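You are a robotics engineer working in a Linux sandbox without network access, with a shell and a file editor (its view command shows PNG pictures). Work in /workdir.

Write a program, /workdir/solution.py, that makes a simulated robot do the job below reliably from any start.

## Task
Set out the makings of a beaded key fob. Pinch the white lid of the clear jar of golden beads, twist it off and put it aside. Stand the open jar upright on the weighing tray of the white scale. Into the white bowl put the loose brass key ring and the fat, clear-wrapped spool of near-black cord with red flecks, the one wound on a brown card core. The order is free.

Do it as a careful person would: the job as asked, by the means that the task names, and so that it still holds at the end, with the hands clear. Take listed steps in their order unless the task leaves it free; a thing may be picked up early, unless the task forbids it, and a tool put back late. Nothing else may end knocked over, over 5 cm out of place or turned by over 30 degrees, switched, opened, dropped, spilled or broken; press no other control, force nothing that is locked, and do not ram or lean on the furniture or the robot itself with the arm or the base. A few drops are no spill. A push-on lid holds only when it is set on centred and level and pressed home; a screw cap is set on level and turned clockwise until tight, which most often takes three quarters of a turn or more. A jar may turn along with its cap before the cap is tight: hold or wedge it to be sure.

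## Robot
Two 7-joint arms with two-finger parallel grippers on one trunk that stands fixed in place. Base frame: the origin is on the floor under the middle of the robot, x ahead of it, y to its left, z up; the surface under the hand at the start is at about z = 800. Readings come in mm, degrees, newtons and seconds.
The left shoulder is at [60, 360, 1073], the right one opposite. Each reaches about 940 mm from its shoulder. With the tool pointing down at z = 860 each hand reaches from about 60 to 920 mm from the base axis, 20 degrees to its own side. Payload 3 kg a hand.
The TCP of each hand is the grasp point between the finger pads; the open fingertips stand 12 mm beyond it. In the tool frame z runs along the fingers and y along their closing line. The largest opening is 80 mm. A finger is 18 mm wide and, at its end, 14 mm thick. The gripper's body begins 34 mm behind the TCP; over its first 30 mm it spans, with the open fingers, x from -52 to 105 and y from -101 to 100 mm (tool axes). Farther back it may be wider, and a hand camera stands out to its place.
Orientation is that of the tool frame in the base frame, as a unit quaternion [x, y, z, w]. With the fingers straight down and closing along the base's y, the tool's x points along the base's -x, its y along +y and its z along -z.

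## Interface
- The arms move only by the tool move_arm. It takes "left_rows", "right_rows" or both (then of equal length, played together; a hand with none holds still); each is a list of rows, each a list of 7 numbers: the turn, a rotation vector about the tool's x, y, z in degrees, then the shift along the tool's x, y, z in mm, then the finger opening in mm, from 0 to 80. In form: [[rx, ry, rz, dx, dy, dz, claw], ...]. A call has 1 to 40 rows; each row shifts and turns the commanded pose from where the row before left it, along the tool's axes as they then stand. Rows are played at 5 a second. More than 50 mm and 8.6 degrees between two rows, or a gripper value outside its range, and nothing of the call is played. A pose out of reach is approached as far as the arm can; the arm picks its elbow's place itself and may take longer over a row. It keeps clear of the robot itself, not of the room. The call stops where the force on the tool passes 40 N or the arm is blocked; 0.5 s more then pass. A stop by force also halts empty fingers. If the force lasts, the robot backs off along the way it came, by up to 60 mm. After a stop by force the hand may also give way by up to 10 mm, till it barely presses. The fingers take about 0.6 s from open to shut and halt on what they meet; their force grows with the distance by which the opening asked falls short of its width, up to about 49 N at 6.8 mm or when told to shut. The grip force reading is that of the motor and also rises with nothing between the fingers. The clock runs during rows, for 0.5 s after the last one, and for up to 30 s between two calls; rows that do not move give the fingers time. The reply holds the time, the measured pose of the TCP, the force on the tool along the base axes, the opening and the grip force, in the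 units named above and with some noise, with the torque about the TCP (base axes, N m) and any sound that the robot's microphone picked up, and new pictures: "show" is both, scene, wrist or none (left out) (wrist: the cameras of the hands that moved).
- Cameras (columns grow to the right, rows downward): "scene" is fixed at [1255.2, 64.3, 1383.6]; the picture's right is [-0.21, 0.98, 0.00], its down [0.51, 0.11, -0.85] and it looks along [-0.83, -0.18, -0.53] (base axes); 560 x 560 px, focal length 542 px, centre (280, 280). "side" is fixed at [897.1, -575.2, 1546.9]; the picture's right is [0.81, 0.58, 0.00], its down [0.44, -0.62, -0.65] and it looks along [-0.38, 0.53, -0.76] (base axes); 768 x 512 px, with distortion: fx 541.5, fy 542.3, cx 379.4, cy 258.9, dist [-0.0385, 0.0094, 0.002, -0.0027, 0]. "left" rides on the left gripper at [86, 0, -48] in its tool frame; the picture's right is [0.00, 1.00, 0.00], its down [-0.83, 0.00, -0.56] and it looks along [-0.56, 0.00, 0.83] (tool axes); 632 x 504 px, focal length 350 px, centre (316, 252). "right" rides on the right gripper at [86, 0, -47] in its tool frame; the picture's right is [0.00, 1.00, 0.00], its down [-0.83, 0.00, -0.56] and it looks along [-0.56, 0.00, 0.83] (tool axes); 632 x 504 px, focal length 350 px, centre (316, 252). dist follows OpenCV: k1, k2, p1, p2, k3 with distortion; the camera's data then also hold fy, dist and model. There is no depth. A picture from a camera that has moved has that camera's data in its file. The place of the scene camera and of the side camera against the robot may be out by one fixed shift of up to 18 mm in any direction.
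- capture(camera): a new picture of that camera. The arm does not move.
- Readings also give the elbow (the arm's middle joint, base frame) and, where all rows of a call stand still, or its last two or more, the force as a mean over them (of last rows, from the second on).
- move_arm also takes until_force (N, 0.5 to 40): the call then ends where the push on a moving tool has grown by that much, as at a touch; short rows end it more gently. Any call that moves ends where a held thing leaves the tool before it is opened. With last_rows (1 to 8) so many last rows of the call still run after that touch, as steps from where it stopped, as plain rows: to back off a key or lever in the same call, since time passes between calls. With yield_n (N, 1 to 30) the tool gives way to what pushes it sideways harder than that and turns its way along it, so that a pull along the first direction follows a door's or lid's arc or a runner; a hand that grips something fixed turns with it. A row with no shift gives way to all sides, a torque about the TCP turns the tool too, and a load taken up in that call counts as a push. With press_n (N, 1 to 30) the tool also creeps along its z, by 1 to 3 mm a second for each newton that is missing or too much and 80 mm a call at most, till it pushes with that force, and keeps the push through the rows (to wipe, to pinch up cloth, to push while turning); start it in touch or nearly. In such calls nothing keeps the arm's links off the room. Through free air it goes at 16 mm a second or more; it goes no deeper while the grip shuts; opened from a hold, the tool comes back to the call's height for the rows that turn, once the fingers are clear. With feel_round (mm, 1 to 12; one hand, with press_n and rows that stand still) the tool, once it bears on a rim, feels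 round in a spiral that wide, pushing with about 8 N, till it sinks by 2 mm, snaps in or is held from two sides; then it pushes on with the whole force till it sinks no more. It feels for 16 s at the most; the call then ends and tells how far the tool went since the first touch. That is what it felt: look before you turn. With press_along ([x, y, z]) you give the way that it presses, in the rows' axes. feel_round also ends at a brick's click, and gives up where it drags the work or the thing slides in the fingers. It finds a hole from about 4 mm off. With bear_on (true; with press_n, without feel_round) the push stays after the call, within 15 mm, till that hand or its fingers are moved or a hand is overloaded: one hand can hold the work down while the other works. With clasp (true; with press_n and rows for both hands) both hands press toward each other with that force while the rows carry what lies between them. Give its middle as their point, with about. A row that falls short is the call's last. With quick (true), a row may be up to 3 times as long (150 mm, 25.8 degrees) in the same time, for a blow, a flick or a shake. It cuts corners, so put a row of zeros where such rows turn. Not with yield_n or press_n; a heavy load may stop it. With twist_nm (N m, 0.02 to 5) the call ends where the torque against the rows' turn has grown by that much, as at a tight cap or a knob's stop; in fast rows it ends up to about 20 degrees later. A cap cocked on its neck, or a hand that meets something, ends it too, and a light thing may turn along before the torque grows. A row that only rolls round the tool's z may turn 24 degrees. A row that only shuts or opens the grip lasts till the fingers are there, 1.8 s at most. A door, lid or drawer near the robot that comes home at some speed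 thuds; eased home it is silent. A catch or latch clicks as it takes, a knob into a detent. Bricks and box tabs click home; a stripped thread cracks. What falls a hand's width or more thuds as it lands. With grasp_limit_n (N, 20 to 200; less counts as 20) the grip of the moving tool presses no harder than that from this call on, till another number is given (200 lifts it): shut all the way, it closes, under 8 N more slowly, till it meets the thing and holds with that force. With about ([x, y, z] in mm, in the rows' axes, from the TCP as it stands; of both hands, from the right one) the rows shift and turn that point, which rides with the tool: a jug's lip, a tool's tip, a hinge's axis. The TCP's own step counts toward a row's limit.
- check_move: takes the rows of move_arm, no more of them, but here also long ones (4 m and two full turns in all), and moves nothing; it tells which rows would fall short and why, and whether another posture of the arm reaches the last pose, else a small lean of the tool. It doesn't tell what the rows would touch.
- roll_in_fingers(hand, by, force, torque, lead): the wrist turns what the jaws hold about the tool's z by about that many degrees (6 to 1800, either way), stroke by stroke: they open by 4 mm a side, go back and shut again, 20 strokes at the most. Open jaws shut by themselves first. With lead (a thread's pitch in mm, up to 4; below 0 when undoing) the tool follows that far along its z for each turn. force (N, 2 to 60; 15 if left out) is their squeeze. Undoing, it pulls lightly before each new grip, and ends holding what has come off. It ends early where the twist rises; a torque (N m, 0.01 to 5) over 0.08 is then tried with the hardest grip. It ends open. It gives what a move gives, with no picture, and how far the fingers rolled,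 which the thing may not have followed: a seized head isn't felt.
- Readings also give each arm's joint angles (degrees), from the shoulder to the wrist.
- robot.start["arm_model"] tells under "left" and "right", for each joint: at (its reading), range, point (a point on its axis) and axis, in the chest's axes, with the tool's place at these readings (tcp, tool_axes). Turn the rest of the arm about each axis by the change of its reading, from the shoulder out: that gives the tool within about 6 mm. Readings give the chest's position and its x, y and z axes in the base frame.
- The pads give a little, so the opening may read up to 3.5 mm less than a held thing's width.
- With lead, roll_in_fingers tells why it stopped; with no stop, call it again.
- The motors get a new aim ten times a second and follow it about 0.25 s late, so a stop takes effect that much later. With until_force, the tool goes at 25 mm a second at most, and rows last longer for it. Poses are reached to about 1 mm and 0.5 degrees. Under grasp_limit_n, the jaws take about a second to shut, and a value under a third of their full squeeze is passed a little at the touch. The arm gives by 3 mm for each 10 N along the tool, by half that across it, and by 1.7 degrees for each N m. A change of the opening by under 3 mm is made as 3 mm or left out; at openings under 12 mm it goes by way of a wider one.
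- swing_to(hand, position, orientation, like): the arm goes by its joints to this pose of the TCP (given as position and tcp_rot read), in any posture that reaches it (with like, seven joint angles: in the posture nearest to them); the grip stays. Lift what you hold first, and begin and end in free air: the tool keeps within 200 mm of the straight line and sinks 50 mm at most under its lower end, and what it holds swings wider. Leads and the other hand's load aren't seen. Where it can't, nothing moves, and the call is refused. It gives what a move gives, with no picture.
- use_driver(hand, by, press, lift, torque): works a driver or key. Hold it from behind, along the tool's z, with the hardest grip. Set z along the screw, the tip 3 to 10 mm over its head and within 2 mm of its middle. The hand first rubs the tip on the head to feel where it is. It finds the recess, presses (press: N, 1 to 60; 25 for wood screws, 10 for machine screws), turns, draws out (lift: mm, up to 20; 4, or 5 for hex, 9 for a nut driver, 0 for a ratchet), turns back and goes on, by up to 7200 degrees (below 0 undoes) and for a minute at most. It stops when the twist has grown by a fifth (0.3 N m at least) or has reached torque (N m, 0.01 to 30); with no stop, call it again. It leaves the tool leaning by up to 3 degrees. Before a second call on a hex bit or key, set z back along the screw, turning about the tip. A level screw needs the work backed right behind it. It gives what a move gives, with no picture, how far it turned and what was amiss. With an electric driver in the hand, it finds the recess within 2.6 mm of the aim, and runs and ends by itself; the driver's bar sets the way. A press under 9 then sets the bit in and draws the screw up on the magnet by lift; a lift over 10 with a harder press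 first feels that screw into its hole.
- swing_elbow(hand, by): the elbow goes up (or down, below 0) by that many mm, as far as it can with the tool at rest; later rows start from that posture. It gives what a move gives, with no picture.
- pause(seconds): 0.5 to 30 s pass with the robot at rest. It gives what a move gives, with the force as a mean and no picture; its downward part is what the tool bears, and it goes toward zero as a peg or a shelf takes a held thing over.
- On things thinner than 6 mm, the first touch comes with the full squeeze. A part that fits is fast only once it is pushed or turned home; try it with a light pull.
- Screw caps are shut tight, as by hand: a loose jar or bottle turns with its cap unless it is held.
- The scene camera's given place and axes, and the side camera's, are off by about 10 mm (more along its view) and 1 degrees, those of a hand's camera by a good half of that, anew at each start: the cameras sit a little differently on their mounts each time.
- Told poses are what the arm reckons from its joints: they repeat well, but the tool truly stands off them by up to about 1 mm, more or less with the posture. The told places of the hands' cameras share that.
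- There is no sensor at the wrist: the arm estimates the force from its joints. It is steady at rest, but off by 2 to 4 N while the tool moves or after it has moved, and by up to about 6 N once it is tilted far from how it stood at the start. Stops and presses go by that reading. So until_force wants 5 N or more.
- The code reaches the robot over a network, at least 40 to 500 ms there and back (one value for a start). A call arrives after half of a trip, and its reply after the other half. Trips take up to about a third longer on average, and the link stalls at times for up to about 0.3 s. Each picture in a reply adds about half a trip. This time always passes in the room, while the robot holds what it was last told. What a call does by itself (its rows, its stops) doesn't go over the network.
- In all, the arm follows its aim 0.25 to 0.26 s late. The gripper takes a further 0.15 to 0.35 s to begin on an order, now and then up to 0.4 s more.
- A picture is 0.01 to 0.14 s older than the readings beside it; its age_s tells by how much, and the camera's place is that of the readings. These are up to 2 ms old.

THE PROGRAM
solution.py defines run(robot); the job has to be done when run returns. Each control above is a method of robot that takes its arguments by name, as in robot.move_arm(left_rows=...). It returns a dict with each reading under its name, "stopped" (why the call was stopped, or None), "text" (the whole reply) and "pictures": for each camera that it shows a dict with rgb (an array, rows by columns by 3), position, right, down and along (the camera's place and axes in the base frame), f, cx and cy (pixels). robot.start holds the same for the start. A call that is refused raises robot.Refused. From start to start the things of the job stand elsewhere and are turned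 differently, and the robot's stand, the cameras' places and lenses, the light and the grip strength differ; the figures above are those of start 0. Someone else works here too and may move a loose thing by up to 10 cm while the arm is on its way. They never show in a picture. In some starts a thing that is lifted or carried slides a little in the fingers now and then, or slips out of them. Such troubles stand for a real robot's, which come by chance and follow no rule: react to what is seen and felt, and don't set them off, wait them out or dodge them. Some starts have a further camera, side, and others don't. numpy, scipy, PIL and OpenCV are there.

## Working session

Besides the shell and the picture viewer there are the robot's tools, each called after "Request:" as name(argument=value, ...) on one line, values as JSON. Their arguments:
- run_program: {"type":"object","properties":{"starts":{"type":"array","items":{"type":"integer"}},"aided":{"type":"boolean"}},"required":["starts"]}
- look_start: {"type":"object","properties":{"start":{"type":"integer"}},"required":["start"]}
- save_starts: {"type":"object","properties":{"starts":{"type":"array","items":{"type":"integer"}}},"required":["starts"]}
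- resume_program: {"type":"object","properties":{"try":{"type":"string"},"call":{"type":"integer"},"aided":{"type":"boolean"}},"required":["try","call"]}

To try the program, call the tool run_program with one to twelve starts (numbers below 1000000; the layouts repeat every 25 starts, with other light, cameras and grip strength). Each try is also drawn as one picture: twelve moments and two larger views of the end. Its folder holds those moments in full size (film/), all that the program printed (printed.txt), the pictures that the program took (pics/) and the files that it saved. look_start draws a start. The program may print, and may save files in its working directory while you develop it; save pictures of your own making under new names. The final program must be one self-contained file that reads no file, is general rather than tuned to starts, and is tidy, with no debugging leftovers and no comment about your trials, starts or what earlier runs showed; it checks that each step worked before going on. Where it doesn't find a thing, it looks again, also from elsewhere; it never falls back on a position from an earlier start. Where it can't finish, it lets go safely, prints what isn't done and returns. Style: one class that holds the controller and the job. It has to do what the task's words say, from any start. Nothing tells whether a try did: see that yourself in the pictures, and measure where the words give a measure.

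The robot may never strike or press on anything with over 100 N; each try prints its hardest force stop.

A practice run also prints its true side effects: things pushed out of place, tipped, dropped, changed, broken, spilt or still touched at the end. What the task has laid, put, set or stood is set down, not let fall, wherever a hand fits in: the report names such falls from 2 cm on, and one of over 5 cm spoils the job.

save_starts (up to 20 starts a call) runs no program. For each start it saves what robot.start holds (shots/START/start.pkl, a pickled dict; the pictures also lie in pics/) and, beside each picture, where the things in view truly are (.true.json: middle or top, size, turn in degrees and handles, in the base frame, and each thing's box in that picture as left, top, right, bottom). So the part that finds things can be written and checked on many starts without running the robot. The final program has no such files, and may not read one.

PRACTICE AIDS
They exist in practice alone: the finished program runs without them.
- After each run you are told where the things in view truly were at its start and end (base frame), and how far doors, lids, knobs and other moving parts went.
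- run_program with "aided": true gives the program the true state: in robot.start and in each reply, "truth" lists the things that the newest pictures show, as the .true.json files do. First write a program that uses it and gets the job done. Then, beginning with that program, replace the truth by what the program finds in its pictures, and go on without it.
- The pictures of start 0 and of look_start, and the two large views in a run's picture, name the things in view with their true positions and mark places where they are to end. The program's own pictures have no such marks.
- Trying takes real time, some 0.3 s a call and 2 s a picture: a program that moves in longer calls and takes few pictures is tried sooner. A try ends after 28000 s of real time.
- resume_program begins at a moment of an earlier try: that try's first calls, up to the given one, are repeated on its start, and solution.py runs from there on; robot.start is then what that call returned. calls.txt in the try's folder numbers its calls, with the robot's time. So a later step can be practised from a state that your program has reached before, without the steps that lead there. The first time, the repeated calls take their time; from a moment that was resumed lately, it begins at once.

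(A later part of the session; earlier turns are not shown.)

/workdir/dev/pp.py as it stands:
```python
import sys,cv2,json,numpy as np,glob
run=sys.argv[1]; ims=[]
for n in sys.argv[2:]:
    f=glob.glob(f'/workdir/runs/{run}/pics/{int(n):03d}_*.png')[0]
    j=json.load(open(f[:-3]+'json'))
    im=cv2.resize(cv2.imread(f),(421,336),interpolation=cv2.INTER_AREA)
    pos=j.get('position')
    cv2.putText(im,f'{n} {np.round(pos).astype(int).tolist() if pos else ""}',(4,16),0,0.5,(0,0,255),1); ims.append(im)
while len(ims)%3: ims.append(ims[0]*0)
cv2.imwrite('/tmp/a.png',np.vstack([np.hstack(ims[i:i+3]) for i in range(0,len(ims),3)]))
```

```bash
cd /workdir && sed -n 1,460p solution.py
```

```text
"""Set out the makings of a beaded key fob, guided by the two hand cameras.

Lengths are in mm, angles in degrees, places in the robot's base frame.
"""
from functools import partial
from itertools import product
from types import SimpleNamespace

import cv2
import numpy as np
from scipy.spatial.transform import Rotation

LEFT, RIGHT = 'left', 'right'
SHOULDER = {LEFT: np.array([60.0, 360.0]), RIGHT: np.array([60.0, -360.0])}
REACH = 780.0                           # from the shoulder, with the fingers pointing down
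YAW_RANGE = (-100.0, 135.0)             # of the right hand, with the fingers pointing down
FINGERTIP = 12.0                        # beyond the TCP
OPEN_FINGER = 47.0                      # from the TCP to the middle of a finger of the open hand
HOVER = 60.0                            # of the TCP over what a close look measures

BENCH = 800.0
AREA = (420.0, 880.0, -620.0, 500.0)    # the bench within reach: x from, x to, y from, y to
PAN = BENCH + 18
BOWL_RIM, BOWL_FLOOR, BOWL_RADIUS = BENCH + 46, BENCH + 7, 54.0
LID_TOP, NECK_BAND = 96.0, 77.0         # over the jar's base
LID_GRIP, BODY_GRIP = 92.5, 66.0
LID_HEIGHT, JAR_RADIUS = 15.0, 30.0
SPOOL_RADIUS, SPOOL_LENGTH = 18.0, 68.0
SPOOL_AIM = 8.0                         # from the middle of a lying spool's slanted outline toward the camera
WIDTH = {'closed jar': 49.5, 'fallen jar': 49.5, 'lid': 49.5, 'open jar': 58.5, 'ring': 24.0, 'spool': 36.5}

CARRY = BOWL_RIM + 12                   # underside of a load on its way
TRANSIT = BENCH + 130                   # an empty hand passes over the jar
OVERVIEW = BENCH + 330
PARK = {LEFT: (440.0, 460.0), RIGHT: (440.0, -480.0)}
LOOKOUTS = {LEFT: ((520, 230), (520, 30), (520, -150), (650, 230), (520, 400)),
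            RIGHT: ((520, -230), (520, -20), (520, -430), (650, -230), (650, -30), (430, -130))}
WIDE, CLOSE = 2.0, 1.0                  # grid steps of a look over the bench and of a look at one place
BURNT_OUT = np.log(245)                 # lightness at which a picture loses its colour
ATTEMPTS = 8


class KeyFobJob:
    """Controller for the two arms, finders for the things, and the steps of the job."""

    def __init__(self, robot):
        self.robot = robot
        self.now = robot.start
        self.claw = {LEFT: 80.0, RIGHT: 80.0}
        self.load = {LEFT: None, RIGHT: None}
        self.offset = {}                # of each camera on its mount
        self.tint = {}                  # the bench's colour in each camera
        self.views = {}                 # pictures taken since the last move
        self.seen = {}                  # the latest sighting of each thing
        self.mistakes = []              # sightings that a close look did not bear out
        self.troubles = 0
        self.bench = None
        self.twists_left = 0            # before the lid is loosened anew
        self.lid_loosened = self.lid_laid = self.ring_laid = False

    # ------------------------------------------------------------------ arms

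    def pose(self, hand):
        return np.array(self.now[hand + '_position'], float), Rotation.from_quat(self.now[hand + '_tcp_rot'])

    @staticmethod
    def down(yaw, pitch=0):
        """Fingers down. A pitch about the closing line raises the camera's side."""
        return Rotation.from_euler('ZY', [yaw, 180 + pitch], degrees=True)

    @staticmethod
    def bearing(way):
        return np.degrees(np.arctan2(way[1], way[0]))

    def facing(self, hand, xy, yaw, pitch=0):
        """Fingers down, leaning outward only as far as the reach demands."""
        out = xy - SHOULDER[hand]
        far = np.linalg.norm(out)
        lean = np.radians(np.clip((far - REACH) / 4, 0, 25))
        return Rotation.from_rotvec(np.array([out[1], -out[0], 0]) / far * lean) * self.down(yaw, pitch)

    def play(self, hand, rows, **options):
        """Play rows and tell whether they were cut short. Losing a load is an error."""
        for first in range(0, len(rows), 40):
            part = [[*map(float, row), self.claw[hand]] for row in rows[first:first + 40]]
            self.now = self.robot.move_arm(**{hand + '_rows': part}, **options)
            self.views.clear()
            load = self.load[hand]
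            if load and self.now[hand + '_opening'] < WIDTH[load.name] - 8:
                self.load[hand] = None
                self.seen[load.name].xy = self.pose(hand)[0][:2]
                raise RuntimeError(f'the {load.name} slipped out of the fingers')
            if self.now['stopped']:
                return True
        return False

    def rows_through(self, hand, stops):
        """Rows along straight lines through stops of (position, orientation, mm per row)."""
        position, facing = self.pose(hand)
        rows = []
        for goal, turned, step in stops:
            shift, spin = np.subtract(goal, position), (facing.inv() * turned).as_rotvec()
            swing = 6 if self.load[hand] else 8
            count = int(max(np.linalg.norm(shift) / step, np.degrees(np.linalg.norm(spin)) / swing)) + 1
            for i in range(count):
                axes = facing * Rotation.from_rotvec(spin * i / count)
                rows.append([*np.degrees(spin / count), *axes.inv().apply(shift / count)])
            position, facing = goal, turned
        return rows

    def move(self, hand, goal, facing, via=(), step=45):
        """Go to a pose, by way of other poses if given, and make sure of having arrived."""
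        step = min(step, 25) if self.load[hand] else step
        for _ in range(3):
            position, turned = self.pose(hand)
            if np.linalg.norm(position - goal) < 3 and (turned.inv() * facing).magnitude() < 0.03:
                return
            if self.play(hand, self.rows_through(hand, [(*stop, step) for stop in (*via, (goal, facing))])):
                raise RuntimeError(f'the {hand} hand was stopped on its way')
            via = ()
        if np.linalg.norm(self.pose(hand)[0] - goal) > 6:
            raise RuntimeError(f'the {hand} hand does not reach {np.round(goal)}')

    def rise(self, hand, z):
        position, facing = self.pose(hand)
        self.move(hand, [*position[:2], max(z, position[2])], facing)

    def travel(self, hand, xy, z, yaw):
        """Go to a place over the bench: up, across and down. A load stays as low as it can."""
        position, turned = self.pose(hand)
        facing = self.facing(hand, xy, yaw)
        via = []
        if np.linalg.norm(position[:2] - xy) > 25:
            level = min(z, position[2]) if self.load[hand] else TRANSIT
            if position[2] < level - 3:
                via.append(([*position[:2], level], turned))
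            if z < level - 3:
                via.append(([*xy, level], facing))
        self.move(hand, [*xy, z], facing, via)

    def park(self, hand):
        self.claw[hand] = 80.0
        self.travel(hand, np.array(PARK[hand]), OVERVIEW, 0)

    def lower(self, hand, xy, level, facing, beyond=0.0):
        """Lower the hand to a level, or a little beyond it, ending at a touch. Give the height reached."""
        self.move(hand, [*xy, self.pose(hand)[0][2]], facing)
        for _ in range(2):
            slow_from = min(self.pose(hand)[0][2], level + 8)
            stops = [([*xy, slow_from], facing, 5), ([*xy, level - beyond], facing, 1.2 if beyond else 4)]
            touched = self.play(hand, self.rows_through(hand, stops), until_force=6)
            if not touched or self.pose(hand)[0][2] < level + 4:
                break
        return self.pose(hand)[0][2]

    def fingers(self, hand, opening):
        self.claw[hand] = float(np.clip(opening, 0, 80))
        self.play(hand, [[0] * 6] * 2)

    def grip(self, hand, name):
        """Shut the fingers and check by the width that they hold the thing."""
        self.fingers(hand, 0)
        width = self.now[hand + '_opening']
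        if abs(width - WIDTH[name]) > 4:
            raise RuntimeError(f'the fingers closed to {width:.0f} mm, which is not the {name}')
        position, facing = self.pose(hand)
        self.load[hand] = SimpleNamespace(name=name, origin=position, facing=facing)

    def release(self, hand, opening):
        self.load[hand] = None
        self.fingers(hand, opening)

    def stand(self, hand, xy, level, yaw, pitch=0):
        """Set the load down at the expected level, let go of it and draw the hand up."""
        name = self.load[hand].name
        reached = self.lower(hand, xy, level, self.facing(hand, xy, yaw, pitch), beyond=10)
        if not level - 7 < reached < level + 14:
            raise RuntimeError(f'the {name} came to rest {reached - level:.0f} mm off the expected level')
        self.release(hand, WIDTH[name] + 22)
        self.seen[name].xy = xy
        self.rise(hand, reached + HOVER)

    def clear_hands(self):
        """Put whatever is held back where it came from, then clear the hands."""
        for hand in (LEFT, RIGHT):
            for _ in range(2):
                try:
                    load = self.load[hand]
                    if load:
                        over = max(self.pose(hand)[0][2], load.origin[2] + HOVER)
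                        self.rise(hand, over)
                        self.move(hand, [*load.origin[:2], over], load.facing)
                        self.lower(hand, load.origin[:2], load.origin[2], load.facing, beyond=10)
                        self.seen[load.name].xy = load.origin[:2]
                    self.release(hand, self.now[hand + '_opening'] + 20)
                    self.rise(hand, TRANSIT + 30)
                    self.park(hand)
                    break
                except (RuntimeError, self.robot.Refused) as trouble:
                    print(f'While clearing the {hand} hand: {trouble}.')

    # -------------------------------------------------------------- pictures

    def look(self, hand):
        """A picture from the hand's camera; a new one if anything has moved since the last."""
        if hand not in self.views:
            picture = self.robot.capture(camera=hand)['pictures'][hand]
            self.views[hand] = self.study(hand, picture, self.pose(hand)[1])
        return self.views[hand]

    def study(self, hand, picture, facing):
        """Turn a picture into maps of blueness and redness against the bench, and of lightness."""
        log = np.log(cv2.GaussianBlur(picture['rgb'].astype(np.float32), (0, 0), 0.7) + 4)
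        maps = np.dstack([log[..., 2] - log[..., :2].mean(2), log[..., 0] - log[..., 1], log.mean(2)])
        eye = np.asarray(picture['position'], float) + facing.apply([*self.offset.get(hand, (0, 0)), 0])
        view = SimpleNamespace(picture=picture, maps=maps, eye=eye, last_row=int(picture['cy'] + 0.286 * picture['f']))
        plan = self.plan(view, BENCH, AREA, 4.0)
        colours = np.stack([plan.blue[plan.seen], plan.red[plan.seen]], 1)
        tint = self.tint.get(hand)
        if tint is None:
            middle = plan.seen & (np.abs(plan.xy[..., 0] - 665) < 95)
            tint = np.array([np.percentile(plan.blue[middle], 35), np.median(plan.red[middle])])
        for _ in range(4):
            near = np.abs(colours - tint).max(1) < 0.07
            if near.sum() > 300:
                tint = np.median(colours[near], 0)
        self.tint.setdefault(hand, tint)
        maps[..., :2] -= tint
        return view

    @staticmethod
    def project(view, points):
        picture, ray = view.picture, np.asarray(points, float) - view.eye
        depth = np.maximum(ray @ picture['along'], 1e-3)
        pixels = [picture['cx'] + picture['f'] * (ray @ picture['right']) / depth,
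                  picture['cy'] + picture['f'] * (ray @ picture['down']) / depth]
        return np.clip(np.stack(pixels, -1), -2000, 2000).astype(np.float32)

    def sample(self, view, points):
        """The maps' values at a grid of points. The rows that show the fingers count as unseen."""
        u, v = np.moveaxis(self.project(view, points), -1, 0).copy()
        blue, red, light = np.moveaxis(cv2.remap(view.maps, u, v, cv2.INTER_LINEAR, None, cv2.BORDER_REPLICATE), -1, 0)
        seen = (u >= 0) & (u <= view.maps.shape[1] - 1) & (v >= 0) & (v <= view.last_row)
        return SimpleNamespace(blue=blue, red=red, light=light, seen=seen, xy=points[..., :2])

    def plan(self, view, z, box, step, pad=0):
        """The picture as it falls on a level plane."""
        x, y = np.mgrid[box[0] - pad:box[1] + pad:step, box[2] - pad:box[3] + pad:step]
        return self.sample(view, np.dstack([x, y, np.full(x.shape, float(z))]))

    def rings(self, view, xy, z, radii):
        """The picture as it falls on level circles round a point."""
        spokes = np.outer(radii, np.exp(2j * np.pi * np.arange(48) / 48))
        return self.sample(view, np.dstack([xy[0] + spokes.real, xy[1] + spokes.imag, np.full(spokes.shape, float(z))]))

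    def column(self, view, xy, low, high, radius):
        """The pixels that an upright cylinder covers."""
        rim = radius * np.exp(2j * np.pi * np.arange(24) / 24)
        points = [(xy[0] + p.real, xy[1] + p.imag, z) for p in rim for z in (low, high)]
        mask = np.zeros(view.maps.shape[:2], np.uint8)
        cv2.fillConvexPoly(mask, cv2.convexHull(np.round(self.project(view, points)).astype(np.int32)), 1)
        mask[view.last_row:] = 0
        return mask > 0

    @staticmethod
    def around(xy, half):
        return xy[0] - half, xy[0] + half, xy[1] - half, xy[1] + half

    @staticmethod
    def share(flags, where):
        return float(flags[where].mean()) if where.any() else 0.0

    @staticmethod
    def contrast(layer):
        return cv2.morphologyEx(layer.copy(), cv2.MORPH_GRADIENT, np.ones((3, 3)))

    @staticmethod
    def foreign(plan):
        """How far the colour is from the bench's; over 1 is something else."""
        return np.hypot(plan.blue / 0.10, plan.red / 0.06)

    @staticmethod
    def white(plan):
        return (plan.blue > 0.03) & (np.abs(plan.red + 0.04) < 0.1) | (plan.light > BURNT_OUT)

    @staticmethod
    def bar(margin, step, yaw, length, width, shift=0):
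        """The cells of a square window that a turned bar covers."""
        x, y = np.mgrid[-margin:margin + 1, -margin:margin + 1] * step
        turned = (x + 1j * y) * np.exp(-1j * np.radians(yaw)) - shift
        return (np.abs(turned.real) <= length / 2) & (np.abs(turned.imag) <= width / 2)

    @staticmethod
    def peaks(score, margin, spacing, least):
        """The highest local maxima of a score map, away from its margin."""
        top = (score >= cv2.dilate(score, np.ones((spacing | 1, spacing | 1)))) & (score > least)
        cells = np.argwhere(top[margin:-margin, margin:-margin]) + margin
        return sorted(map(tuple, cells), key=lambda cell: -score[cell])[:40]

    def circles(self, view, z, smallest, largest, box, step, least):
        """Centres of level circles at height z, clearest first, found by edges that face one point."""
        if step == CLOSE:               # from near by, the camera's uncertain height makes sizes less sure
            smallest, largest = round(0.92 * smallest), round(1.1 * largest)
        margin = int(largest / step) + 3
        plan = self.plan(view, z, box, step, margin * step)
        edges = 0
        for layer, weight in ((plan.blue, 1.5), (plan.red, 1.5), (plan.light, 1.0)):
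            layer = cv2.GaussianBlur(layer * weight, (0, 0), 1.0)
            edges = edges + (cv2.Sobel(layer, -1, 0, 1) + 1j * cv2.Sobel(layer, -1, 1, 0)) ** 2 / 64
        size = np.abs(edges) + 1e-9
        edges = edges / (size + 0.04 * np.sqrt(size)) * plan.seen
        i, j = np.mgrid[-margin:margin + 1, -margin:margin + 1]
        score = np.zeros(edges.shape, np.float32)
        for radius in np.arange(smallest, largest + 0.1, step):
            band = np.exp(-0.5 * ((np.hypot(i, j) - radius / step) / 0.6) ** 2)
            kernel = band / band.sum() * np.exp(2j * np.arctan2(j, i))
            fits = [cv2.filter2D(np.float32(part(edges)), -1, np.float32(part(kernel))) for part in (np.real, np.imag)]
            score = np.maximum(score, sum(fits))
        for i, j in self.peaks(score, margin, int(0.6 * smallest / step), least):
            weight = np.maximum(score[i - 1:i + 2, j - 1:j + 2] - 0.8 * score[i, j], 0)
            yield np.tensordot(weight, plan.xy[i - 1:i + 2, j - 1:j + 2]) / weight.sum()

    # --------------------------------------------------------------- finders
    # Each yields likely sightings, best first: the place xy, the height z to hover over and a yaw for the hand.

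    def white_disc(self, view, xy, z):
        face = self.rings(view, xy, z, [5, 11, 17])
        return self.share(self.white(face), face.seen) > 0.55 and np.std(face.blue[face.seen]) < 0.06

    def yaw_clear_of(self, xy, name, within):
        """The yaw that keeps the hand's long side square to the way to a near neighbour."""
        way = self.seen[name].xy - xy if name in self.seen else np.array([within, 0])
        return float(np.clip(self.bearing(way), *YAW_RANGE)) if np.linalg.norm(way) < within else 0.0

    def on_scale(self, xy):
        return 'scale' in self.seen and np.linalg.norm(xy - self.seen['scale'].xy) < 75

    def find_closed_jar(self, view, box, step):
        top = BENCH + LID_TOP
        for xy in self.circles(view, top, 22, 27, box, step, 0.4 if step == CLOSE else 0.5):
            body = self.column(view, xy, BENCH + 4, BENCH + 58, 25) & ~self.column(view, xy, top - 21, top, 27)
            if self.white_disc(view, xy, top) and (step == CLOSE or self.share(view.maps[..., 0] < -0.1, body) > 0.1):
                yield SimpleNamespace(xy=xy, z=top, yaw=0.0)

    def find_fallen_jar(self, view, box, step):
        """The lid, best seen side-on, and the heading of the jar's base: a white band, then gold round the label."""
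        margin = int(84 / step)
        plan = self.plan(view, BENCH + JAR_RADIUS, box, step, margin * step)
        gold, white = (np.float32(flags & plan.seen) for flags in (plan.blue < -0.1, self.white(plan)))

        def cover(layer, heading, shift):
            band = self.bar(margin, step, heading, 18, 52, shift)
            return np.maximum(cv2.filter2D(layer, -1, band / band.sum()), 0)

        headings = np.arange(0, 360, 5 * step)
        fits = [cover(white, way, 0) * np.sqrt(cover(gold, way, 24) * cover(gold, way, 70)) for way in headings]
        for i, j in self.peaks(np.max(fits, 0), margin, margin, 0.45):
            xy, heading = plan.xy[i, j], float(headings[np.argmax([fit[i, j] for fit in fits])])
            outward = self.bearing(xy - SHOULDER[RIGHT])
            turn = (heading - outward + 100) % 360 - 100
            yield SimpleNamespace(xy=xy, z=BENCH + LID_TOP, yaw=outward + turn % 180 - 90, heading=heading,
                                  awkward=turn > 120)

    def find_lid(self, view, box, step):
        top = BENCH + LID_HEIGHT
        for xy in self.circles(view, top, 22, 27, box, step, 0.55):
            beyond = self.rings(view, xy, top, [36])
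            if self.white_disc(view, xy, top) and self.share(self.foreign(beyond) < 1.2, beyond.seen) > 0.4:
                yield SimpleNamespace(xy=xy, z=top, yaw=self.yaw_clear_of(xy, 'open jar', 150))

    def find_open_jar(self, view, box, step):
        for base in (PAN, BENCH):
            z = base + NECK_BAND
            for xy in self.circles(view, z, 21, 28, box, step, 0.45):
                band, inside = self.rings(view, xy, z, [22.5, 24, 25.5]), self.rings(view, xy, z, [6, 12, 17])
                body = self.column(view, xy, base + 4, base + 58, 25)
                if (self.on_scale(xy) == (base == PAN) and (base == PAN or not self.white_disc(view, xy, z))
                        and self.share(band.blue.max(0) > 0.06, band.seen[1]) > 0.38
                        and self.share(inside.blue < -0.12, inside.seen) < 0.88
                        and self.share(view.maps[..., 0] < -0.12, body) > 0.15):
                    yield SimpleNamespace(xy=xy, z=z, yaw=-20.0)

    def find_bowl(self, view, box, step):
        for xy in self.circles(view, BOWL_RIM, 50, 58, box, step, 0.16 if step == CLOSE else 0.45):
            wall = self.rings(view, xy, BOWL_RIM, [42, 48])
            if self.share((wall.blue > 0.06) & (wall.red < -0.02), wall.seen) > 0.35:
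                yield SimpleNamespace(xy=xy, z=BOWL_RIM, yaw=self.yaw_clear_of(xy, 'open jar', 155))

    def find_ring(self, view, box, step):
        z, margin = BENCH + 2, int(20 / step)
        plan = self.plan(view, z, box, step, margin * step)
        r = np.hypot(*np.mgrid[-margin:margin + 1, -margin:margin + 1]) * step
        wire, rest = np.abs(r - 11) < 2, (r < 6) | ((r > 16) & (r < 20))
        score = cv2.filter2D(np.clip(-plan.blue, -0.3, 0.5) * plan.seen, -1, wire / wire.sum() - rest / rest.sum())
        for cell in self.peaks(score, margin, margin, 0.04):
            xy = plan.xy[cell]
            metal, hole, beyond = (self.rings(view, xy, z, radii) for radii in ([9.5, 11, 12.5], [2, 5], [18]))
            blue, red = np.median(hole.blue), np.median(hole.red)
            plain = (np.abs(beyond.blue - blue) < 0.08) & (np.abs(beyond.red - red) < 0.06)
            doubt = max(np.std(hole.light), np.median(beyond.light) - np.median(hole.light) - 0.2, 0.04)
            gold = blue - np.median(metal.blue.min(0))
            on_bench = abs(blue) < 0.12 and abs(red) < 0.06 and plain.mean() > 0.6
            if on_bench and metal.seen.mean() > 0.9 and gold > 0.02 + doubt:
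                yield SimpleNamespace(xy=xy, z=z, yaw=self.yaw_clear_of(xy, 'bowl', 170))

    def find_spool(self, view, box, step):
        """The fat spool of near-black cord on a brown core. Less is asked of one near where it was last."""
        def near_last(spool):
            return 'spool' in self.seen and np.linalg.norm(spool.xy - self.seen['spool'].xy) < 110

        yield from filter(near_last, self.standing_spools(view, box, step))
        lying = sorted(self.lying_spools(view, box, step), key=lambda spool: -spool.merit)
        yield from (spool for spool in lying if spool.merit > (1.2 if near_last(spool) else 1.65))

    def standing_spools(self, view, box, step):
        """Brown rings round a dark hole."""
        top = BENCH + SPOOL_LENGTH
        for xy in self.circles(view, top, 11, 17, box, step, 0.35):
            hole, core, beyond = (self.rings(view, xy, top, radii) for radii in ([3, 6, 8], [11.5, 13, 14.5], [28]))
            red, dark = np.median(hole.red), np.median(hole.light) < np.median(beyond.light) - 0.5
            brown = (core.red > max(red + 0.04, 0.05)) & (core.blue < 0.03)
            if core.seen.all() and dark and red < 0.035 and brown.any(0).mean() > 0.6:
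                yield SimpleNamespace(xy=xy, z=top, yaw=0.0, upright=True)

    def lying_spools(self, view, box, step):
        """Bars of the spool's size, rated by their cord, their core and the bare bench round them."""
        margin = int(76 / step)
        plan = self.plan(view, BENCH + SPOOL_RADIUS, box, step, margin * step)
        odd = np.clip(self.foreign(plan) - 0.5, 0, 1)
        bare = np.float32((odd < 0.2) & plan.seen)
        lit, weight = (cv2.GaussianBlur(layer, (0, 0), 30 / step) for layer in (plan.light * bare, bare))
        dark = plan.light < lit / (weight + 1e-6) - 0.55
        cord = dark & (plan.blue > -0.05) & (plan.blue < 0.22) & (plan.red > -0.04)
        core = (plan.blue < 0.03) & (plan.blue > -0.25) & (plan.red > 0.06)
        body = np.float32(np.maximum(odd, dark) * plan.seen)
        clear = cv2.erode(np.uint8(body < 0.4), np.ones((int(10 / step),) * 2)) * plan.seen
        surroundings = np.abs(np.hypot(*np.mgrid[-margin:margin + 1, -margin:margin + 1]) * step - 63) < 13
        bar = partial(self.bar, margin, step)
        yaws = np.arange(-90, 90, 5 * step)
        fits = []
        for yaw in yaws:
            inside, border = bar(yaw, 66, 32), bar(yaw, 106, 62) & ~bar(yaw, 90, 44)
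            fits.append(cv2.filter2D(body, -1, inside / inside.sum() - 0.6 * border / border.sum()))
        score = np.max(fits, 0)
        for i, j in self.peaks(score, margin, int(30 / step), 0.45):
            yaw = float(yaws[np.argmax([fit[i, j] for fit in fits])])
            cut, whole = np.s_[i - margin:i + margin + 1, j - margin:j + margin + 1], bar(yaw, 84, 32)
            cord_share, core_share = cord[cut][bar(yaw, 60, 28)].mean(), core[cut][whole].mean()
            room = clear[cut][surroundings].mean()
            merit = score[i, j] + 0.7 * room + min(cord_share, 0.3) + 2 * min(core_share, 0.08)
            if cord_share > 0.15 and plan.seen[cut][whole].mean() > 0.8:
                middle = plan.xy[i, j] + self.down(yaw).apply([SPOOL_AIM, 0, 0])[:2]
                yield SimpleNamespace(xy=middle, z=BENCH + SPOOL_LENGTH, yaw=yaw, upright=False, merit=merit)

    def find_scale(self, view, box, step):
        """The middle of the weighing tray, toward the end away from the display; if in doubt, the far end."""
        plan = self.plan(view, PAN, box, 3.0)
        white = np.uint8((plan.blue > 0.1) & (plan.red < 0.02) & plan.seen)
        white = cv2.morphologyEx(white, cv2.MORPH_CLOSE, np.ones((3, 3)))
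        white = cv2.morphologyEx(white, cv2.MORPH_OPEN, cv2.getStructuringElement(cv2.MORPH_ELLIPSE, (15, 15)))
```

```bash
cd /workdir && sed -n 460,900p solution.py
```

```text
        white = cv2.morphologyEx(white, cv2.MORPH_OPEN, cv2.getStructuringElement(cv2.MORPH_ELLIPSE, (15, 15)))
        for contour in cv2.findContours(white, cv2.RETR_EXTERNAL, cv2.CHAIN_APPROX_NONE)[0]:
            corners = cv2.boxPoints(cv2.minAreaRect(contour))[:, ::-1] * 3.0 + plan.xy[0, 0]
            short, long = sorted((corners[1] - corners[0], corners[2] - corners[1]), key=np.linalg.norm)
            width, length = np.linalg.norm(short), np.linalg.norm(long)
            if 150 < width < 190 and 195 < length < 240 and 9 * cv2.contourArea(contour) > 0.65 * width * length:
                middle, axis = corners.mean(0), long / length
                ends = [np.median(self.rings(view, middle + way * 84 * axis, PAN, [3, 7]).red) for way in (1, -1)]
                away = np.sign(ends[0] - ends[1] if abs(ends[0] - ends[1]) > 0.03 else axis[0])
                yield SimpleNamespace(xy=middle + 18 * away * axis, z=PAN, yaw=0.0)

    # ------------------------------------------------------------- searching

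    def spot(self, hand, name, near=None, within=30):
        """Look for a thing from where the hand is: all over the bench, or closely near a place."""
        finder = getattr(self, 'find_' + name.replace(' ', '_'))
        box, step = (AREA, WIDE) if near is None else (self.around(near, within), CLOSE)
        for thing in finder(self.look(hand), box, step):
            if sum(other == name and np.linalg.norm(thing.xy - xy) < 20 for other, xy in self.mistakes) < 2:
                self.seen[name] = thing
                return thing
        return None

    def search(self, hand, *names):
        """Look from one lookout after another until one of the things is found, and give its name."""
        lookouts = np.array(LOOKOUTS[hand], float)
        if names[0] in self.seen:
            lookouts = sorted(lookouts, key=lambda xy: np.linalg.norm(xy + [100, 0] - self.seen[names[0]].xy))
        for xy in lookouts:
            self.travel(hand, xy, OVERVIEW, 0)
            for name in names:
                if self.spot(hand, name):
                    return name
        raise RuntimeError(f'the {names[0]} is not to be seen')

    def sight(self, hand, name, yaw=None):
        """Hover over a thing until a close look confirms its place. After a setback, look from another side."""
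        if name not in self.seen:
            self.search(hand, name)
        for _ in range(7):
            thought = self.seen[name]
            aside = (0, 20, -20)[(self.troubles + len(self.mistakes)) % 3]
            self.travel(hand, thought.xy, thought.z + HOVER, (thought.yaw if yaw is None else yaw) + aside)
            thing = self.spot(hand, name, thought.xy)
            if not thing:
                self.mistakes.append((name, thought.xy))
                self.search(hand, name)
            elif np.linalg.norm(thing.xy - thought.xy) < 14:
                return thing
        raise RuntimeError(f'the place of the {name} could not be confirmed')

    def calibrate(self, hand, name):
        """Find how the camera sits on its mount by looking at one thing with the wrist turned both ways."""
        if hand in self.offset:
            return
        places, axes = [], []
        for yaw in (40, -40):
            places.append(self.sight(hand, name, yaw).xy)
            axes.append(self.pose(hand)[1].as_matrix()[:2, :2])
        self.offset[hand] = np.linalg.solve(axes[0] - axes[1], places[1] - places[0])
        place = self.seen[name].xy = places[1] + axes[1] @ self.offset[hand]
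        if np.linalg.norm(self.offset[hand]) > 18 or np.linalg.norm(self.sight(hand, name).xy - place) > 4:
            del self.offset[hand]
            raise RuntimeError(f'the looks at the {name} do not agree')

    def map_bench(self):
        """Note how much bare bench there is round every point on the right hand's side."""
        self.travel(RIGHT, np.array(LOOKOUTS[RIGHT][0], float), OVERVIEW, 0)
        self.bench = self.plan(self.look(RIGHT), BENCH, AREA, 3.0)
        steps = self.contrast(cv2.medianBlur(self.bench.light.copy(), 3))
        bare = (cv2.blur(self.foreign(self.bench), (2, 2)) < 1.1) & (steps < 0.2) & self.bench.seen
        self.bench.room = 3.0 * cv2.distanceTransform(np.uint8(bare), cv2.DIST_L2, 5)
        if self.spot(RIGHT, 'bowl'):    # its rim overhangs bench that looks bare
            self.bench.room = np.minimum(self.bench.room, self.distance_from(self.seen['bowl'].xy) - BOWL_RADIUS)

    def distance_from(self, xy):
        return np.linalg.norm(self.bench.xy - xy, axis=-1)

    def room_at(self, xy):
        return self.bench.room.flat[np.argmin(self.distance_from(xy))]

    def free_place(self, cost):
        """The place of least cost among those with room for a hand, within the right arm's reach."""
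        stretch = np.maximum(self.distance_from(SHOULDER[RIGHT]) - REACH + 40, 0)
        cost = np.where(self.bench.room > 40, cost + 5 * stretch - np.minimum(self.bench.room, 80), np.inf)
        if not np.isfinite(cost.min()):
            raise RuntimeError('no free place was found on the bench')
        return self.bench.xy[np.unravel_index(np.argmin(cost), cost.shape)]

    # --------------------------------------------------------------- the lid

    def lid_is_aside(self):
        return self.lid_laid and bool(self.search(RIGHT, 'lid'))

    def put_lid_aside(self):
        self.map_bench()
        jars = ('closed jar', 'open jar') if self.lid_loosened else ('closed jar',)
        try:
            jar = self.search(RIGHT, *jars)
        except RuntimeError:
            return self.stand_jar_up()
        self.spot(RIGHT, 'spool')
        if jar == 'open jar':
            lid = self.sight(RIGHT, 'lid')
            self.lower(RIGHT, lid.xy, BENCH + FINGERTIP + 1.5, self.facing(RIGHT, lid.xy, lid.yaw))
            self.grip(RIGHT, 'lid')
            self.rise(RIGHT, CARRY + FINGERTIP)
        else:
            self.calibrate(RIGHT, 'closed jar')
            if not self.twists_left:
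                self.loosen_lid()
            self.unscrew_lid()
        self.carry_lid(self.place_for_lid())
        self.lid_laid = True

    def carry_lid(self, place):
        """Over the jar where the way leads by it, and low elsewhere."""
        position, facing = self.pose(RIGHT)
        low, high = CARRY + FINGERTIP, BENCH + LID_TOP + 22
        way = np.linspace(position[:2], place, 40)
        by_jar = [xy for xy in way if np.linalg.norm(xy - self.seen['open jar'].xy) < 95]
        via = [([*by_jar[i], z], facing) for i, z in ((0, high), (-1, high), (-1, low)) if by_jar]
        self.move(RIGHT, [*place, low], self.down(0), via)
        self.stand(RIGHT, place, BENCH + FINGERTIP + 0.5, 0)

    def place_for_jar(self):
        """Where both hands reach it."""
        from_left = self.distance_from(SHOULDER[LEFT])
        return self.free_place(0.05 * from_left + np.maximum(from_left - REACH + 40, 0)
                               + np.maximum(self.bench.xy[..., 1] + 60, 0))

    def place_for_lid(self):
        """Near the jar, but out of the way of the hands and of what they will carry."""
        jar = self.distance_from(self.seen['open jar'].xy)
        cost = 0.1 * jar + 2 * np.maximum(150 - jar, 0)
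        for name, gap in (('bowl', 165), ('spool', 120)):
            if name in self.seen:
                cost += 2 * np.maximum(gap - self.distance_from(self.seen[name].xy), 0)
        if 'bowl' in self.seen and 'spool' in self.seen:
            way = np.linspace(self.seen['spool'].xy, self.seen['bowl'].xy, 12)
            cost += 0.5 * np.maximum(100 - np.min([self.distance_from(xy) for xy in way], 0), 0)
        return self.free_place(cost)

    def stand_jar_up(self):
        """Take a fallen jar by its lid and swing it upright. Where the wrist cannot, only turn it round."""
        place = self.free_place(0.3 * self.distance_from(SHOULDER[RIGHT] + [520, 160]))
        level, over = BENCH + JAR_RADIUS, [*place, CARRY + JAR_RADIUS]
        self.search(RIGHT, 'fallen jar')
        self.claw[RIGHT] = 70.0
        jar = self.sight(RIGHT, 'fallen jar')
        yaw, pitch = (jar.heading - 180, 0) if jar.awkward else (jar.heading, -20)
        if self.lower(RIGHT, jar.xy, level, self.down(yaw, pitch)) > level + 4:
            raise RuntimeError('the hand did not get down to the fallen jar')
        self.grip(RIGHT, 'fallen jar')
        self.rise(RIGHT, over[2])
        self.move(RIGHT, over, self.down(0, pitch))
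        if jar.awkward:
            self.move(RIGHT, over, self.down(130))
            return self.stand(RIGHT, place, level, 130)
        self.move(RIGHT, [*place, CARRY + LID_GRIP], self.down(-90, 70), [(over, self.down(-90, pitch))])
        self.stand(RIGHT, place, BENCH + LID_TOP - LID_HEIGHT / 2, -90, 70)
        self.rise(RIGHT, TRANSIT + 60)

    def pinch_lid(self, yaw):
        self.claw[RIGHT] = 80.0
        xy = self.sight(RIGHT, 'closed jar').xy
        if self.lower(RIGHT, xy, BENCH + LID_GRIP, self.down(yaw)) > BENCH + LID_GRIP + 4:
            raise RuntimeError('a finger came down on the lid')
        self.grip(RIGHT, 'closed jar')
        return xy

    def loosen_lid(self):
        """Offer the jar to the left hand, break the lid loose, and stand the jar where both hands reach."""
        place = self.place_for_jar()
        self.pinch_lid(0)
        self.rise(RIGHT, CARRY + LID_GRIP)
        self.move(RIGHT, [*place, CARRY + LID_GRIP], self.down(0))
        tilt = Rotation.from_euler('x', 40, degrees=True)
        side = tilt * Rotation.from_matrix([[0, 1, 0], [0, 0, -1], [-1, 0, 0]])
        body, way = np.array([*place, BENCH + 120]), side.apply([0, 0, 1])
        self.move(RIGHT, body + tilt.apply([0, 0, 67]), tilt * self.down(30))
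        self.move(LEFT, body - 70 * way, side, [(body - 110 * way + [0, 0, 30], side)])
        try:
            self.move(LEFT, body - way, side, step=10)
            self.grip(LEFT, 'open jar')
            if self.play(RIGHT, [[0, 0, -6, 0, 0, -0.06]] * 20):
                raise RuntimeError('the lid did not turn')
            self.lid_loosened, self.twists_left = True, 2
        finally:
            self.release(LEFT, 80)
            self.move(LEFT, body - 110 * way, side)
            self.park(LEFT)
        self.move(RIGHT, [*place, BENCH + LID_GRIP + 30], self.down(0), [([*place, CARRY + LID_GRIP], self.down(40))])
        self.stand(RIGHT, place, BENCH + LID_GRIP + 1, 0)

    def unscrew_lid(self):
        """Turn the loosened lid off while pressing, so that the bench holds the jar still."""
        xy = self.pinch_lid(-110)
        self.twists_left -= 1
        self.play(RIGHT, [[0] * 6] * 8 + [[0, 0, -8.4, 0, 0, 0]] * 30, press_n=25)
        facing = self.load[RIGHT].facing = self.pose(RIGHT)[1]
        self.move(RIGHT, [*xy, BENCH + LID_GRIP + 45], facing)
        if not self.spot(RIGHT, 'open jar', xy, 8):
            if self.lower(RIGHT, xy + [6, 0], BENCH + LID_GRIP + 4, facing) < BENCH + LID_GRIP + 6:
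                raise RuntimeError('the lid has not come off')
            self.rise(RIGHT, BENCH + LID_GRIP + 45)
            self.seen['open jar'] = SimpleNamespace(xy=xy, z=BENCH + NECK_BAND, yaw=-20.0)
        self.load[RIGHT].name = 'lid'
        self.seen['lid'] = SimpleNamespace(xy=xy, z=BENCH + LID_HEIGHT, yaw=0.0)

    # --------------------------------------------------------------- the jar

    def jar_is_on_scale(self):
        self.park(RIGHT)
        self.search(LEFT, 'scale')
        jar = self.spot(LEFT, 'open jar', self.seen['scale'].xy, 50)
        return bool(jar) and np.linalg.norm(jar.xy - self.seen['scale'].xy) < 35

    def stand_jar_on_scale(self):
        self.spot(LEFT, 'bowl')
        if 'open jar' in self.seen and np.linalg.norm(self.seen['open jar'].xy - SHOULDER[LEFT]) > REACH:
            self.park(LEFT)
            self.map_bench()
            self.carry_jar(RIGHT, self.place_for_jar(), BENCH)
            self.park(RIGHT)
        self.carry_jar(LEFT, self.seen['scale'].xy, PAN)

    def carry_jar(self, hand, place, surface):
        self.claw[hand] = 80.0
        self.calibrate(hand, 'open jar')
        jar = self.sight(hand, 'open jar')
        level = jar.z - NECK_BAND + BODY_GRIP
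        if self.lower(hand, jar.xy, level, self.down(jar.yaw)) > level + 4:
            raise RuntimeError('a finger came down on the jar')
        self.grip(hand, 'open jar')
        self.rise(hand, CARRY + BODY_GRIP)
        *via, goal = [([*xy, CARRY + BODY_GRIP], self.facing(hand, xy, 0)) for xy in self.way_past_bowl(jar.xy, place)]
        self.move(hand, *goal, via)
        self.stand(hand, place, surface + BODY_GRIP, 0)

    def way_past_bowl(self, start, goal):
        """Points up to the goal that do not lead over the bowl. They pass it on the side of the bench's middle."""
        bowl = self.seen['bowl'].xy if 'bowl' in self.seen else np.full(2, np.inf)
        if np.linalg.norm(np.linspace(start, goal, 40) - bowl, axis=1).min() > 90:
            return [goal]
        aside, onward = 95 * np.sign(goal[0] - 28 - bowl[0]), 50 * np.sign(goal[1] - start[1])
        return [bowl + [aside, -onward], bowl + [aside, onward], goal]

    # ---------------------------------------------------- the ring and spool

    def bowl_contents(self):
        """Whether the bowl shows the gold of the ring, and whether it is full of the spool's edges."""
        self.park(LEFT)
        self.claw[RIGHT] = 80.0
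        xy = self.sight(RIGHT, 'bowl', 0).xy
        view = self.look(RIGHT)
        floor = self.rings(view, xy, BOWL_FLOOR + 3, np.arange(2, 30, 1.5))
        inside = self.plan(view, BOWL_RIM - 16, self.around(xy, 44), 1.0)
        edges = self.contrast(inside.light) > 0.15
        return (self.share(floor.blue < -0.1, floor.seen) > 0.015,
                self.share(edges, inside.seen & (np.linalg.norm(inside.xy - xy, axis=-1) < 44)) > 0.3)

    def ring_is_in_bowl(self):
        ring, spool = self.bowl_contents()
        self.ring_laid = self.ring_laid if spool else ring
        return self.ring_laid

    def put_ring_in_bowl(self):
        """Both fingertips have to reach the bench, so a hand that must lean does so about its closing line.

        A ring under the bowl's flared rim is reached from the side, which nudges the bowl along.
        """
        self.search(RIGHT, 'ring')
        self.claw[RIGHT] = 48.0
        ring = self.sight(RIGHT, 'ring')
        xy, yaw, out = ring.xy, ring.yaw, ring.xy - SHOULDER[RIGHT]
        if np.linalg.norm(out) > REACH + 6:
            yaw = self.bearing(out)
            xy = self.sight(RIGHT, 'ring', yaw).xy + 4 * out / np.linalg.norm(out)
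        bowl, facing, nudge = self.seen['bowl'], self.facing(RIGHT, xy, yaw), self.nudge_of_bowl(xy, 64)
        if self.lower(RIGHT, xy - nudge, BENCH + FINGERTIP, facing, beyond=7) > BENCH + FINGERTIP + 4:
            raise RuntimeError('the hand met something beside the ring')
        self.play(RIGHT, [[0, 0, 0, 0, 0, -0.8]])
        self.move(RIGHT, [*xy, self.pose(RIGHT)[0][2]], facing, step=4)
        bowl.xy = bowl.xy + nudge
        self.grip(RIGHT, 'ring')
        carry = BOWL_RIM + FINGERTIP + 6
        self.bring_to_bowl(carry)
        self.lay_in_bowl(carry, BOWL_FLOOR + FINGERTIP + 8, 0)
        self.ring_laid = True

    def spool_is_in_bowl(self):
        return self.bowl_contents()[1]

    def put_spool_in_bowl(self):
        self.search(RIGHT, 'spool')
        self.claw[RIGHT] = 80.0
        spool = self.sight(RIGHT, 'spool')
        if spool.upright:
            return self.tip_spool(spool.xy)
        across = self.down(spool.yaw).apply([0, 1, 0])[:2]
        for away in (across, -across):
            if self.nudge_of_bowl(spool.xy - OPEN_FINGER * away, 70).any():
                return self.rake_spool(spool, away)
        level = BENCH + SPOOL_RADIUS + 2
        reached = self.lower(RIGHT, spool.xy, level, self.facing(RIGHT, spool.xy, spool.yaw))
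        if reached > level + 9:
            raise RuntimeError('the hand met something beside the spool')
        self.grip(RIGHT, 'spool')
        carry = CARRY + reached - BENCH
        self.bring_to_bowl(carry)
        self.lay_in_bowl(carry + self.sag_of_spool(reached + 3), BOWL_RIM - 9 + reached - level, 12)

    def sag_of_spool(self, level):
        """Feel for the bench to learn how far the spool has slid down. One that is barely held is left there."""
        position, facing = self.pose(RIGHT)
        sag = self.lower(RIGHT, position[:2], level, facing) - level
        if sag > 8 + 2 * self.troubles:
            self.release(RIGHT, 60)
            self.seen['spool'].xy = position[:2]
            raise RuntimeError('the spool has slid down in the fingers')
        return sag

    def rake_spool(self, spool, away):
        """A spool beside the bowl leaves no room for a finger: ease one in against the rim and draw the spool away."""
        xy, facing = spool.xy + 22 * away, self.facing(RIGHT, spool.xy, spool.yaw)
        nudge, over = self.nudge_of_bowl(xy - OPEN_FINGER * away, 66), BENCH + 2 * SPOOL_RADIUS + FINGERTIP + 3
        if self.lower(RIGHT, xy - nudge, over, facing) > over + 4:
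            raise RuntimeError('a finger came down on the bowl')
        self.move(RIGHT, [*xy, over], facing, step=4)
        behind = self.lower(RIGHT, xy, over - SPOOL_RADIUS, facing)
        self.move(RIGHT, [*(xy + 60 * away), behind], facing, step=5)
        self.seen['bowl'].xy, spool.xy = self.seen['bowl'].xy + nudge, spool.xy + 60 * away
        self.rise(RIGHT, behind + HOVER)

    def nudge_of_bowl(self, xy, gap):
        """How the bowl has to give way for its middle to be at least that far from a point."""
        way = self.seen['bowl'].xy - xy
        return way * max(gap / np.linalg.norm(way) - 1, 0)

    def tip_spool(self, xy):
        """Lay a standing spool down toward free bench: take it with the hand leaning one way, and lean the other."""
        self.map_bench()
        ways = {yaw: self.down(yaw).apply([1, 0, 0])[:2] for yaw in range(-90, 121, 30)}
        yaw = max(ways, key=lambda yaw: min(self.room_at(xy + far * ways[yaw]) for far in (60, 110, 160)))
        spool, level = self.sight(RIGHT, 'spool', yaw), BENCH + SPOOL_LENGTH - 6
        self.lower(RIGHT, spool.xy, level, self.down(yaw, 35))
        self.grip(RIGHT, 'spool')
        self.rise(RIGHT, level + 8)
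        spool.xy = spool.xy + 50 * ways[yaw]
        self.lower(RIGHT, spool.xy, level - 20, self.down(yaw, -30), beyond=10)
        self.release(RIGHT, 80)
        self.rise(RIGHT, level + HOVER)

    def bring_to_bowl(self, carry):
        """Carry the load to just short of the bowl."""
        self.rise(RIGHT, carry)
        bowl = self.seen['bowl']
        way = self.pose(RIGHT)[0][:2] - bowl.xy
        if np.linalg.norm(way) > 120:
            self.travel(RIGHT, bowl.xy + 120 * way / np.linalg.norm(way), carry, bowl.yaw)

    def lay_in_bowl(self, carry, level, beyond):
        """Pass the load over the rim, see that the bowl is still there, and lay the load on its bottom.

        A load that catches on the rim, as the flap of the spool's wrap can, is dipped in with one end first.
        """
        bowl = self.seen['bowl']
        over = [*bowl.xy, carry]
        self.rise(RIGHT, carry)
        self.move(RIGHT, over, self.facing(RIGHT, bowl.xy, bowl.yaw), step=15)
        if not self.spot(RIGHT, 'bowl', bowl.xy, 12):
            raise RuntimeError('the bowl is no longer in its place')
        for slack, (yaw, dip) in product((11, 22), ((bowl.yaw, 0), (-60, 30), (100, -30))):
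            flat = self.facing(RIGHT, bowl.xy, yaw)
            self.move(RIGHT, over, flat)
            if self.lower(RIGHT, bowl.xy, level, self.facing(RIGHT, bowl.xy, yaw, dip), beyond) < level + slack:
                self.release(RIGHT, self.now[RIGHT + '_opening'] + 9)
                self.rise(RIGHT, BOWL_RIM + HOVER)
                return
            self.move(RIGHT, over, flat)
        raise RuntimeError('the load does not go down into the bowl')

    # --------------------------------------------------------------- the job

    def achieve(self, is_done, action):
        """Check, act and check again, clearing the hands after any trouble."""
        self.troubles = 0
        for attempt in range(ATTEMPTS + 1):
            self.mistakes.clear()
            try:
                if is_done():
                    return True
                if attempt < ATTEMPTS:
                    action()
            except (RuntimeError, self.robot.Refused) as trouble:
                print(f'Trouble: {trouble}.')
                self.troubles += 1
                self.clear_hands()
        return False

    def jar_was_opened(self):
        return 'open jar' in self.seen

    def jar_is_out_of_the_way(self):
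        return self.jar_was_opened() and self.on_scale(self.seen['open jar'].xy)

    def run(self):
        """Each step has a condition for beginning, a check and an action. All are checked once more at the end."""
        steps = {
            'the lid twisted off and put aside': (lambda: True, self.lid_is_aside, self.put_lid_aside),
            'the open jar on the scale': (self.jar_was_opened, self.jar_is_on_scale, self.stand_jar_on_scale),
            'the key ring in the bowl': (self.jar_is_out_of_the_way, self.ring_is_in_bowl, self.put_ring_in_bowl),
            'the spool in the bowl': (self.jar_is_out_of_the_way, self.spool_is_in_bowl, self.put_spool_in_bowl)}
        self.clear_hands()
        done = [goal for goal, (can_begin, *step) in steps.items() if can_begin() and self.achieve(*step)]
        still_done = [goal for goal in done if self.achieve(*steps[goal][1:])]
        self.clear_hands()
        for goal in steps:
            print('Done:' if goal in still_done else 'Not done:', goal)


def run(robot):
    KeyFobJob(robot).run()
```

```bash
cd /workdir && python3 dev/pp.py 060_start203 57 61 63 66 68 71 73 75 78 80 82 86 && cp /tmp/a.png /tmp/a1.png && python3 dev/pp.py 060_start203 92 94 96 99 115 118 120 139 141 143 165 171 173 175 177 && cp /tmp/a.png /tmp/a2.png; cat dev/sp.py | head -60
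```

```text
import sys,glob,json,cv2,numpy as np
sys.path.insert(0,'/workdir/dev')
import core
from core import *
from types import SimpleNamespace as NS
def pic(run,n):
    f=glob.glob(f'/workdir/runs/{run}/pics/{int(n):03d}_right.png')[0]
    j=json.load(open(f[:-3]+'json'))
    p={k:(np.array(v) if isinstance(v,list) else v) for k,v in j.items()}; p['rgb']=cv2.imread(f)[...,::-1].copy()
    y=p['right']; x=-0.83*p['down']-0.56*p['along']; x/=np.linalg.norm(x); z=np.cross(x,y)
    R=Rotation.from_matrix(np.stack([x,y,z],1)); tcp=p['position']-R.apply([86,0,-47])
    return p,R,tcp
def job(run,mod=core):
    J=mod.KeyFobJob(NS(start={}))
    n=sorted(int(f[-13:-10]) for f in glob.glob(f'/workdir/runs/{run}/pics/*_right.png'))[1]
    p,R,_=pic(run,n); J.study('right',p,R); return J
if __name__=='__main__':
    run=sys.argv[1]; J=job(run)
    for n in sys.argv[2:]:
        p,R,tcp=pic(run,n); v=J.study('right',p,R)
        box,step=(AREA,WIDE) if tcp[2]>1050 else (J.around(tcp[:2],30),CLOSE)
        print(n,np.round(tcp),'up',[np.round(s.xy) for s in J.standing_spools(v,box,step)],[(np.round(s.xy).tolist(),s.yaw,round(float(s.merit),2)) for s in sorted(J.lying_spools(v,box,step),key=lambda s:-s.merit)[:3]])
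```

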